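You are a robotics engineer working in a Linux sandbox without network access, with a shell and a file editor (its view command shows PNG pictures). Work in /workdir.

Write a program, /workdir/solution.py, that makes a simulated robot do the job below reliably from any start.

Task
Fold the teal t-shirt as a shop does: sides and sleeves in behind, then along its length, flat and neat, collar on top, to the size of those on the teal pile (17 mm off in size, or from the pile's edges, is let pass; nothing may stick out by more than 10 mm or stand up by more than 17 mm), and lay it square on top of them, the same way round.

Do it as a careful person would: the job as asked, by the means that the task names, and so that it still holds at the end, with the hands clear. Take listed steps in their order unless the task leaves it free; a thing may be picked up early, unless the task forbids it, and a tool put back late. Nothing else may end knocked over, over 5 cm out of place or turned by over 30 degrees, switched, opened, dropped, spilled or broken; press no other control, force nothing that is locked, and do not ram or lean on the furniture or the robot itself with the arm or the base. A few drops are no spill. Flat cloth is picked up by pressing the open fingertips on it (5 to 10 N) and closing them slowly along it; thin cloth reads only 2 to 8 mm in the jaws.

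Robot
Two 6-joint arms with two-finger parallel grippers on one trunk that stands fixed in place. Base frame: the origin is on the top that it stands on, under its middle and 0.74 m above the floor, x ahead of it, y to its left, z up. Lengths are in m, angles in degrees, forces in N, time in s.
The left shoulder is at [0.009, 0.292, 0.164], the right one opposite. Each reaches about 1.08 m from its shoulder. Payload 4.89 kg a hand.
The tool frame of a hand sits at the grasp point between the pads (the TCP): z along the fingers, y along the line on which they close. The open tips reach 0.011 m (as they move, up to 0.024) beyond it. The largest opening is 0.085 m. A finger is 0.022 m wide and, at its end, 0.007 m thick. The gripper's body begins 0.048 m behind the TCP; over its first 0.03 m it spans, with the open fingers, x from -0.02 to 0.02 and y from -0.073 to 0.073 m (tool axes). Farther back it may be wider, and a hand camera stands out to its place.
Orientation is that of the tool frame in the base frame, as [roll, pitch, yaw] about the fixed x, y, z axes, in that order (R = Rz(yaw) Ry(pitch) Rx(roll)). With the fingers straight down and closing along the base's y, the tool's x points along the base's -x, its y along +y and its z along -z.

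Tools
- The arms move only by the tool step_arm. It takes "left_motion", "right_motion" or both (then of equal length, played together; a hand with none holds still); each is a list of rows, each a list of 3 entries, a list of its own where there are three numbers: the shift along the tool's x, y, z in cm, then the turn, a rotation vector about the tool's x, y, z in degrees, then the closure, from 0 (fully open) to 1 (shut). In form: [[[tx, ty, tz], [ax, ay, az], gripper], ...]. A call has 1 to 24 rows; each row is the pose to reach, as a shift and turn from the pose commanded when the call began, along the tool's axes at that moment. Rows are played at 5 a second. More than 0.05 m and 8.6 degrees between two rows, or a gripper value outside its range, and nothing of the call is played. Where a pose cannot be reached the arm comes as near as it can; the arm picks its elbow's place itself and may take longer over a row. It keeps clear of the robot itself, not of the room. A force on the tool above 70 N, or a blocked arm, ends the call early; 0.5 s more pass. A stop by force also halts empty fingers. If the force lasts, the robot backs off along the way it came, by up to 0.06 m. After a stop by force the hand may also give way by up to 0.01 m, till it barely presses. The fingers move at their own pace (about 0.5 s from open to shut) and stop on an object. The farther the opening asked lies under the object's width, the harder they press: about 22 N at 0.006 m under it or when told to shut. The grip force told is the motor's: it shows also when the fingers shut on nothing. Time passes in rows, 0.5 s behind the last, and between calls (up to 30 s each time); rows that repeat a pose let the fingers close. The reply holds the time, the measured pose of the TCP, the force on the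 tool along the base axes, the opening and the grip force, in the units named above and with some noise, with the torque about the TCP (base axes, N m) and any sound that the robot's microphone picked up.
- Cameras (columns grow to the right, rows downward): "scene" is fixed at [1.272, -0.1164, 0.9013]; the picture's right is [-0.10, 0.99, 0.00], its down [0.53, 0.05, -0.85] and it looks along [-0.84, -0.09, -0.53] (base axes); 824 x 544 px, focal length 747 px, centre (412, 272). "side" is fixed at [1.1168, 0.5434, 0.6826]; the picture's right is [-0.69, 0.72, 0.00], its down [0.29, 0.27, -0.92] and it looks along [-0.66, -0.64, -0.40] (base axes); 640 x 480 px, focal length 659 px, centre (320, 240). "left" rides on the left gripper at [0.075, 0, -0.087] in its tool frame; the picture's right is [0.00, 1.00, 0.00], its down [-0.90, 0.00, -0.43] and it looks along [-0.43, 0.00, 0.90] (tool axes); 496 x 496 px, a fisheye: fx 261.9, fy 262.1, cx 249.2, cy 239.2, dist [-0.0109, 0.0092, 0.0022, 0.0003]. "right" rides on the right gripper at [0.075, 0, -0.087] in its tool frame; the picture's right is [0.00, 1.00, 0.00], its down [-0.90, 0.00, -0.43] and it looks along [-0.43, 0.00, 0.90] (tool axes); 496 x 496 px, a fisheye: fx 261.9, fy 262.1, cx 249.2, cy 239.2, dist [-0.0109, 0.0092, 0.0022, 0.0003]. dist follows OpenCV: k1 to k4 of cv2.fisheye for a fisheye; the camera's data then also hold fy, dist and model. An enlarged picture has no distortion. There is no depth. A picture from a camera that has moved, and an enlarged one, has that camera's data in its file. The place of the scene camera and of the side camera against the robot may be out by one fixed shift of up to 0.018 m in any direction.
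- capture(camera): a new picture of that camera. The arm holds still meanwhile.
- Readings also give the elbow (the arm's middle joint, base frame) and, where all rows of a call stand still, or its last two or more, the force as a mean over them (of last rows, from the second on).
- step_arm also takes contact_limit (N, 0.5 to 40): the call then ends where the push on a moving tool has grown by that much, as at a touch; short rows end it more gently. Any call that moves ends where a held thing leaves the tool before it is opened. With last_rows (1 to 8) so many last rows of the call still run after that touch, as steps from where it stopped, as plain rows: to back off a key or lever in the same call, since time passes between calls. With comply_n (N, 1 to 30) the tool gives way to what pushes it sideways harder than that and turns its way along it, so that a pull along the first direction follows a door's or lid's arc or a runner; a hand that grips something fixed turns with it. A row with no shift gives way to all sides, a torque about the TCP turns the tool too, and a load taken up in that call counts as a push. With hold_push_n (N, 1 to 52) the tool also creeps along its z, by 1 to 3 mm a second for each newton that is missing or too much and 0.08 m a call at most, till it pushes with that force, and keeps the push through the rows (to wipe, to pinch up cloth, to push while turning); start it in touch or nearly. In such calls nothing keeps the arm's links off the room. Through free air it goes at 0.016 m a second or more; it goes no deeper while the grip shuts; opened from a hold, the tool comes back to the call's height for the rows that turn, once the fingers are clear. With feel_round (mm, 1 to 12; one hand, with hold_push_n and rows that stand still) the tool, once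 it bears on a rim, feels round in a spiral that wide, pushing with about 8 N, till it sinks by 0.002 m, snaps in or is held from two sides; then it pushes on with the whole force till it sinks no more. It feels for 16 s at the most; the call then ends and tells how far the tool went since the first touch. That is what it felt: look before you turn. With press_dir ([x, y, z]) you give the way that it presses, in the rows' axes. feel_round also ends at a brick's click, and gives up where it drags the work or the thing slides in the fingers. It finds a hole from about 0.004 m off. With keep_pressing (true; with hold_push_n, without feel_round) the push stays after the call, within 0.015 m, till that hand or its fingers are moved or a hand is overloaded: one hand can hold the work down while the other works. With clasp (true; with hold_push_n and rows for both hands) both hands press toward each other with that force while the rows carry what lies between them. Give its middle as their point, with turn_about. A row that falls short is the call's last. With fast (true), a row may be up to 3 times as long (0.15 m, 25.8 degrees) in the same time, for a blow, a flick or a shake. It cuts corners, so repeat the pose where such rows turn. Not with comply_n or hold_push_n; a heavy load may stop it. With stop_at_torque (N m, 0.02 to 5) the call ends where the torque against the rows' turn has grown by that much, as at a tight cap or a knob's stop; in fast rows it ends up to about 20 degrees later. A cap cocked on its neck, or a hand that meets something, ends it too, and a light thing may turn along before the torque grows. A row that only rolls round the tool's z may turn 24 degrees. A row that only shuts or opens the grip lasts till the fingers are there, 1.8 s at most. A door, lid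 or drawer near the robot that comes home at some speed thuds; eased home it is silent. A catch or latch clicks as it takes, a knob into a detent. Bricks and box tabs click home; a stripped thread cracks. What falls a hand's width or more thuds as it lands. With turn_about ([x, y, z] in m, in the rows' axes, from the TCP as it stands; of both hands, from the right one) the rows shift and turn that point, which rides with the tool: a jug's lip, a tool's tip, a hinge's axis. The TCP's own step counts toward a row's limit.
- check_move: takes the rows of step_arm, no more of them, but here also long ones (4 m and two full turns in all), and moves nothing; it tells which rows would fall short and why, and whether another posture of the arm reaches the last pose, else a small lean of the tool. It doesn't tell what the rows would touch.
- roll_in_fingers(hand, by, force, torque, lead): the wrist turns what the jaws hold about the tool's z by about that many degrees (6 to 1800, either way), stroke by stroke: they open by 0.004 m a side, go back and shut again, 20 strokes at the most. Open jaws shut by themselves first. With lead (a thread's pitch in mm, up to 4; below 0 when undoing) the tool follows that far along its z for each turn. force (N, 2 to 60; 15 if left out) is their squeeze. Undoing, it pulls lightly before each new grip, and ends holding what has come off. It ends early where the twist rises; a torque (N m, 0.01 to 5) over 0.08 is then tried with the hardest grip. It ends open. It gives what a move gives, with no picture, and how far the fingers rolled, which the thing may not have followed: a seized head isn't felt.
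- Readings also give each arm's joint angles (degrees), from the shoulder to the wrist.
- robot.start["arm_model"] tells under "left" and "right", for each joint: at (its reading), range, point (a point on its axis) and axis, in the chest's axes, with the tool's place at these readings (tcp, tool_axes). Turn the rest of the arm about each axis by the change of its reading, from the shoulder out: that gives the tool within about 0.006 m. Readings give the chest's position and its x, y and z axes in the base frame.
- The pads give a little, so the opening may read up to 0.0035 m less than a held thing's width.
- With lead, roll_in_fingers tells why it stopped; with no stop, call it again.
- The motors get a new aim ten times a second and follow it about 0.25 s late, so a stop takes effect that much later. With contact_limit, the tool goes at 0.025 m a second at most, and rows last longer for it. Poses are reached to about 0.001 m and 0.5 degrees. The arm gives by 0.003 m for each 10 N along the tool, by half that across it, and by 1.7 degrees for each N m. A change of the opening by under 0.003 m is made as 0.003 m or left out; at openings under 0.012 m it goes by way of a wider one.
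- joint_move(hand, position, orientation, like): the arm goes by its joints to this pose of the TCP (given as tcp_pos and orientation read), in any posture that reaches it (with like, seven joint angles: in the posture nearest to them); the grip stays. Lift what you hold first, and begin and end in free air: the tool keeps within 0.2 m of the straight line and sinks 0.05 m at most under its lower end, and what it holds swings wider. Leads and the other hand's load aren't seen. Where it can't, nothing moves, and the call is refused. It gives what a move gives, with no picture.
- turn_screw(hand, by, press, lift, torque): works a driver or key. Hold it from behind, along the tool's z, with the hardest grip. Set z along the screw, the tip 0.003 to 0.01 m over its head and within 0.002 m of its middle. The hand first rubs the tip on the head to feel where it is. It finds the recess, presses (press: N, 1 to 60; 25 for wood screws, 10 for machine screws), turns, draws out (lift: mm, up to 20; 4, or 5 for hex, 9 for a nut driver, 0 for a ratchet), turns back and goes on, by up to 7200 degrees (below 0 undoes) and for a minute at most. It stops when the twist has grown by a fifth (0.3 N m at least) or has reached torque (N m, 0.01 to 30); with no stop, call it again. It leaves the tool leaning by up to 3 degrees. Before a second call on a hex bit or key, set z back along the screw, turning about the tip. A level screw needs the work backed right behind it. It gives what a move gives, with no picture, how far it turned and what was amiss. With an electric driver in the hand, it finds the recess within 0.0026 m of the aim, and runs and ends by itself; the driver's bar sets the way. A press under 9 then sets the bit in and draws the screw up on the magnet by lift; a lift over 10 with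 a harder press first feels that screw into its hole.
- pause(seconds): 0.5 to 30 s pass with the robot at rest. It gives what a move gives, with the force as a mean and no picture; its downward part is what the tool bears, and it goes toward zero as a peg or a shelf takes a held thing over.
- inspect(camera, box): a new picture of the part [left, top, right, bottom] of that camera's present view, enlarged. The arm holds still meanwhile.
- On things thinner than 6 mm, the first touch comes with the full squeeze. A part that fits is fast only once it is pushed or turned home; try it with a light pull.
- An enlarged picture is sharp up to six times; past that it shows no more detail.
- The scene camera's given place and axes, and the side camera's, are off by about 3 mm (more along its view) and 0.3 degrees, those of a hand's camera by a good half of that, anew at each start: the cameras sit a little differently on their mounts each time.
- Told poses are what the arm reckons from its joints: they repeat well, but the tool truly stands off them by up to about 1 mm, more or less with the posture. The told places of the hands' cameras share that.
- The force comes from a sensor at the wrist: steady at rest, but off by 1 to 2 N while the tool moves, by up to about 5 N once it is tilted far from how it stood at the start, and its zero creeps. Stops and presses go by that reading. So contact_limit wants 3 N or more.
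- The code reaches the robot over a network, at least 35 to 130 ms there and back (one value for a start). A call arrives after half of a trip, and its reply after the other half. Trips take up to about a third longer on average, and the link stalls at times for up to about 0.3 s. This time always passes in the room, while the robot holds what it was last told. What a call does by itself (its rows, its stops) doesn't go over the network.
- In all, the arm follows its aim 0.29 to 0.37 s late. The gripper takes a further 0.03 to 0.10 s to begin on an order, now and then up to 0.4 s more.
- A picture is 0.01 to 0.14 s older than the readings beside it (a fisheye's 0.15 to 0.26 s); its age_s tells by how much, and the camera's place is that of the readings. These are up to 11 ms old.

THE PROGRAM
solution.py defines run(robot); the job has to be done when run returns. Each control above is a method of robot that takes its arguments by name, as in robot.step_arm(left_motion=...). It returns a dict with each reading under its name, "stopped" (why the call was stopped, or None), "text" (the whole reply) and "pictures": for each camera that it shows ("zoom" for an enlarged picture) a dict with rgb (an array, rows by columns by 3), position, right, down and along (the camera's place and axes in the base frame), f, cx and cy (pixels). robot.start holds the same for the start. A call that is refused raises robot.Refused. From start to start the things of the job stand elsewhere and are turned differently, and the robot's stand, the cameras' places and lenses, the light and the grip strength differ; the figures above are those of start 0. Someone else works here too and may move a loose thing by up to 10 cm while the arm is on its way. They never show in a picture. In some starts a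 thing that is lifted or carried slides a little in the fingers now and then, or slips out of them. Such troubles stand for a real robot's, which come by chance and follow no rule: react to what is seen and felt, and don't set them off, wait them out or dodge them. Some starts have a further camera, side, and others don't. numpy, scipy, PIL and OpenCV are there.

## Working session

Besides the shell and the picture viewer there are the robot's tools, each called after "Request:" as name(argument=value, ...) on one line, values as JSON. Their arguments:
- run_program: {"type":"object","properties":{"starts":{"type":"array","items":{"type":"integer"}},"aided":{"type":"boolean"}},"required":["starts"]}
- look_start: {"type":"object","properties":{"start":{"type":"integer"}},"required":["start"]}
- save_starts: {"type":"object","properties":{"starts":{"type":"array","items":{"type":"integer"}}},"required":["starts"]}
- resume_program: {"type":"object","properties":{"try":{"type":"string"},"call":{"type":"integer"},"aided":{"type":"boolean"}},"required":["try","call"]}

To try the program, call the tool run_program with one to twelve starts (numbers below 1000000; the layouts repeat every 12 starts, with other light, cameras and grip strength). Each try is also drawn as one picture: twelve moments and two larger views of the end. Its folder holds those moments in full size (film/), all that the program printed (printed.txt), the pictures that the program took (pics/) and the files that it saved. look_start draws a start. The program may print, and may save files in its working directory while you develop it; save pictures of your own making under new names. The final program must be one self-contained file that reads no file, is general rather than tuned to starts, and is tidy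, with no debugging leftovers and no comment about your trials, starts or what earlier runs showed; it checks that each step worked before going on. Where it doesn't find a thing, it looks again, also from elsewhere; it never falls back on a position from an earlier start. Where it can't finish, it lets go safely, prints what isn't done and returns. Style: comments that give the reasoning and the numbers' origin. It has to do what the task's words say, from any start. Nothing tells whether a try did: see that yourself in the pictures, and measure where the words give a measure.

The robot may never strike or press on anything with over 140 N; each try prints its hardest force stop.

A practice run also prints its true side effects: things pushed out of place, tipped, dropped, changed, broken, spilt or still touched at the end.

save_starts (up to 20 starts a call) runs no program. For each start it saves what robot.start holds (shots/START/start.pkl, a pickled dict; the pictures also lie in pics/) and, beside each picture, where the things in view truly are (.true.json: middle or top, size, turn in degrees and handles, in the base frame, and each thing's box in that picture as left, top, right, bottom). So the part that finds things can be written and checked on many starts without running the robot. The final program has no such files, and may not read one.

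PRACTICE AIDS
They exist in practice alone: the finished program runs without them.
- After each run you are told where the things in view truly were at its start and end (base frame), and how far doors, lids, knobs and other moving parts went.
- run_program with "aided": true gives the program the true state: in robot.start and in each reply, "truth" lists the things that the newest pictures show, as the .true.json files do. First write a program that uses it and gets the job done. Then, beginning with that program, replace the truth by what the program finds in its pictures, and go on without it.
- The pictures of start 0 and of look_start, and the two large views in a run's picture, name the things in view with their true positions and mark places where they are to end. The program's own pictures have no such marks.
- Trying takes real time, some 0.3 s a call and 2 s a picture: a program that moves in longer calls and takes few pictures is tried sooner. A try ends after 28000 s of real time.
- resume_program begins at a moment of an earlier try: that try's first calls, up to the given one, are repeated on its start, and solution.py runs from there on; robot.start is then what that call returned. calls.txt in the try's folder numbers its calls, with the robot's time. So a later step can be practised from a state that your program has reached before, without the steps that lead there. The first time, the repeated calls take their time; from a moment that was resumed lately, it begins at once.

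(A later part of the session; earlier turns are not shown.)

View /workdir/tmp/end055.png

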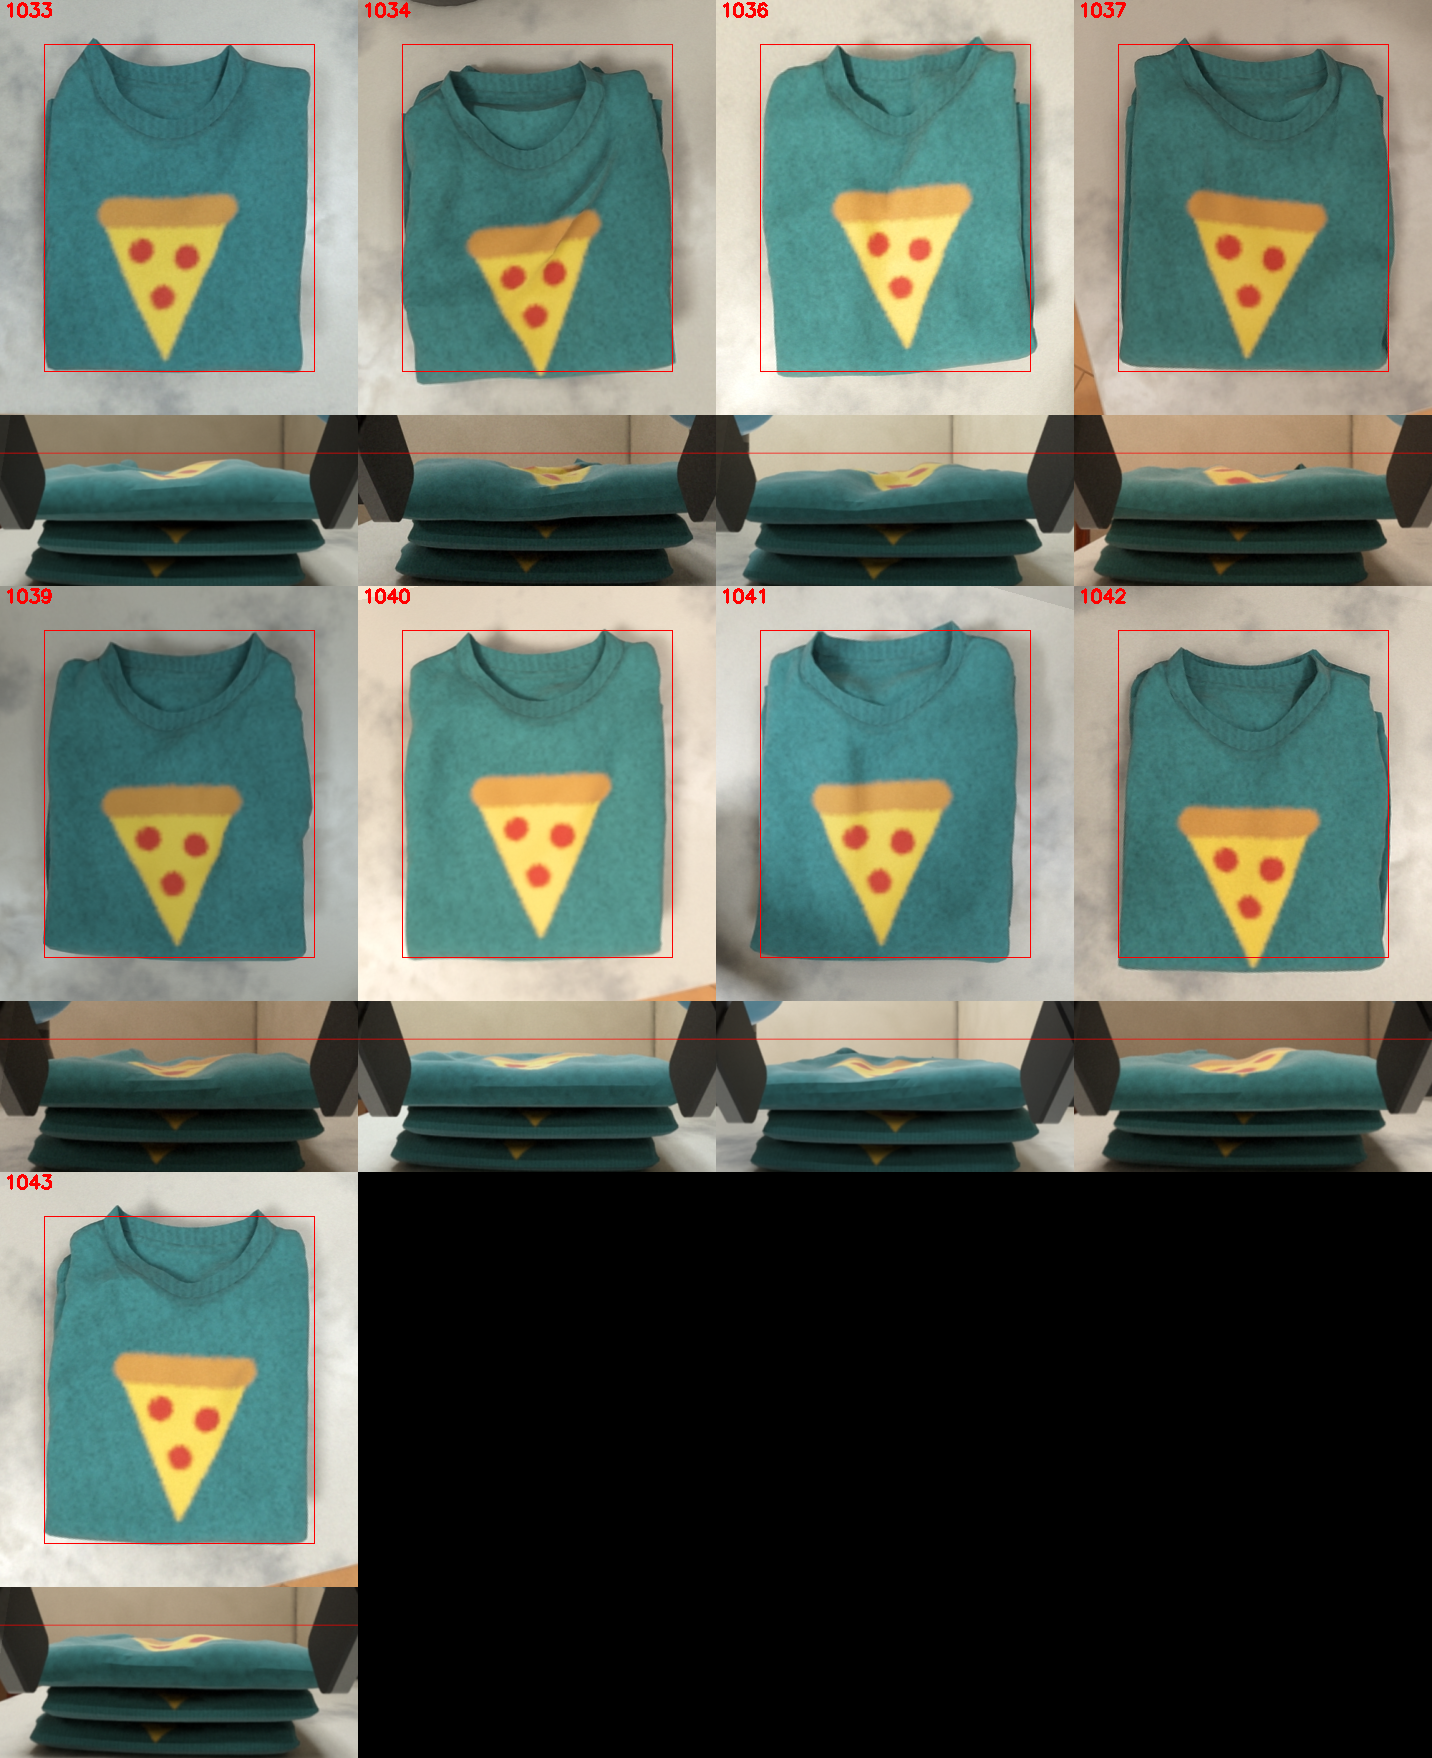

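View /workdir/tmp/z.png

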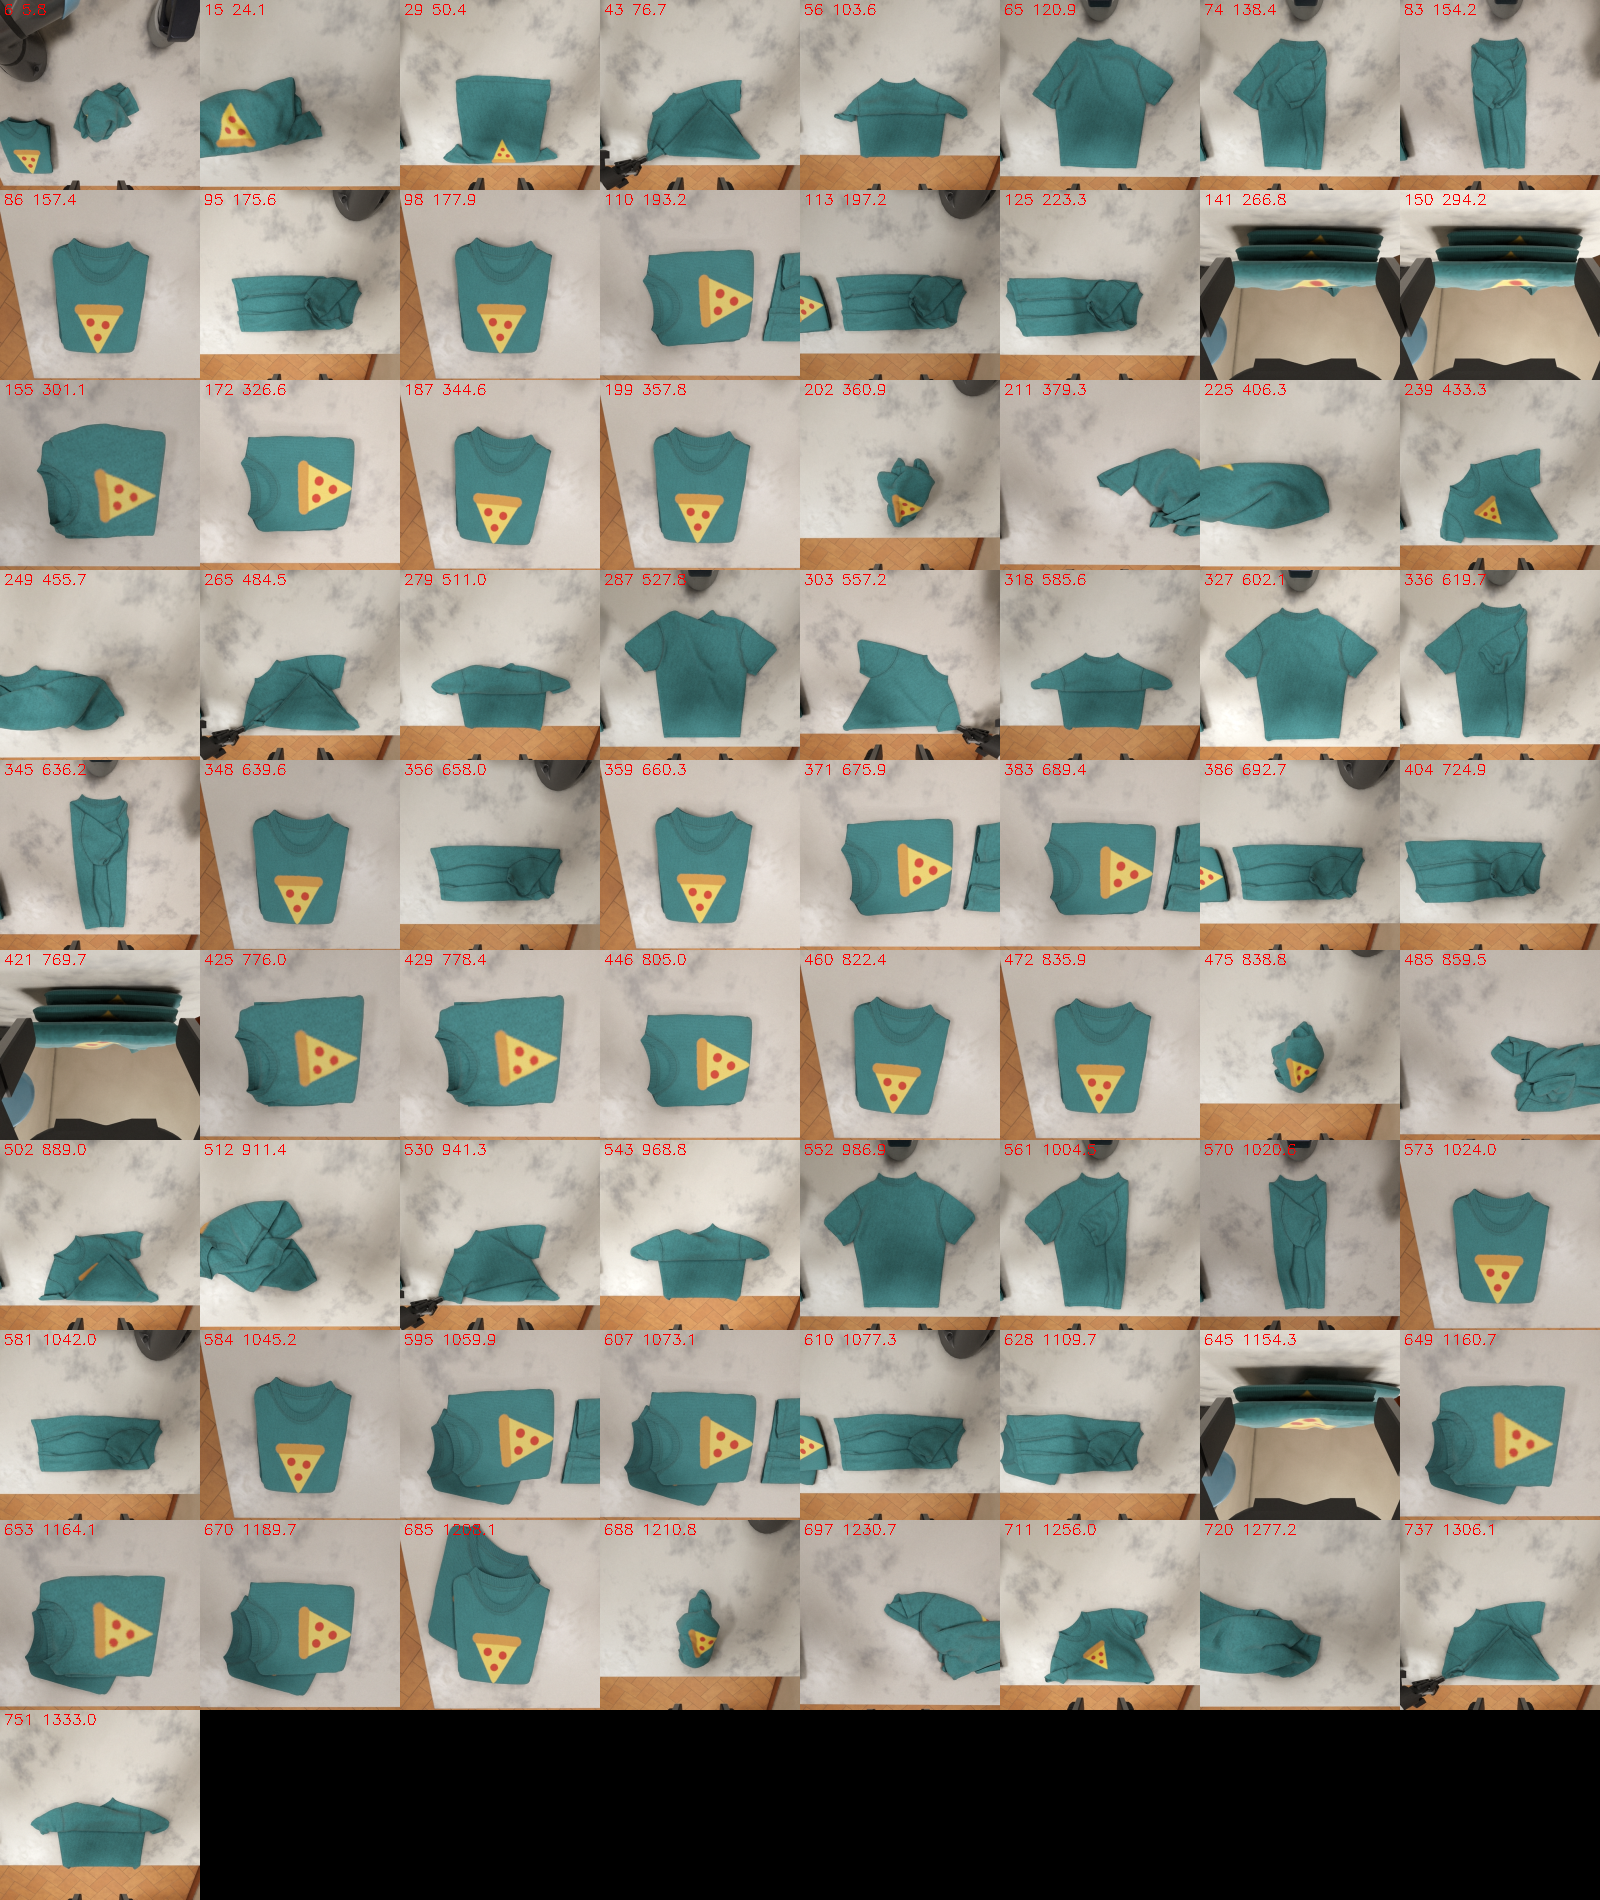

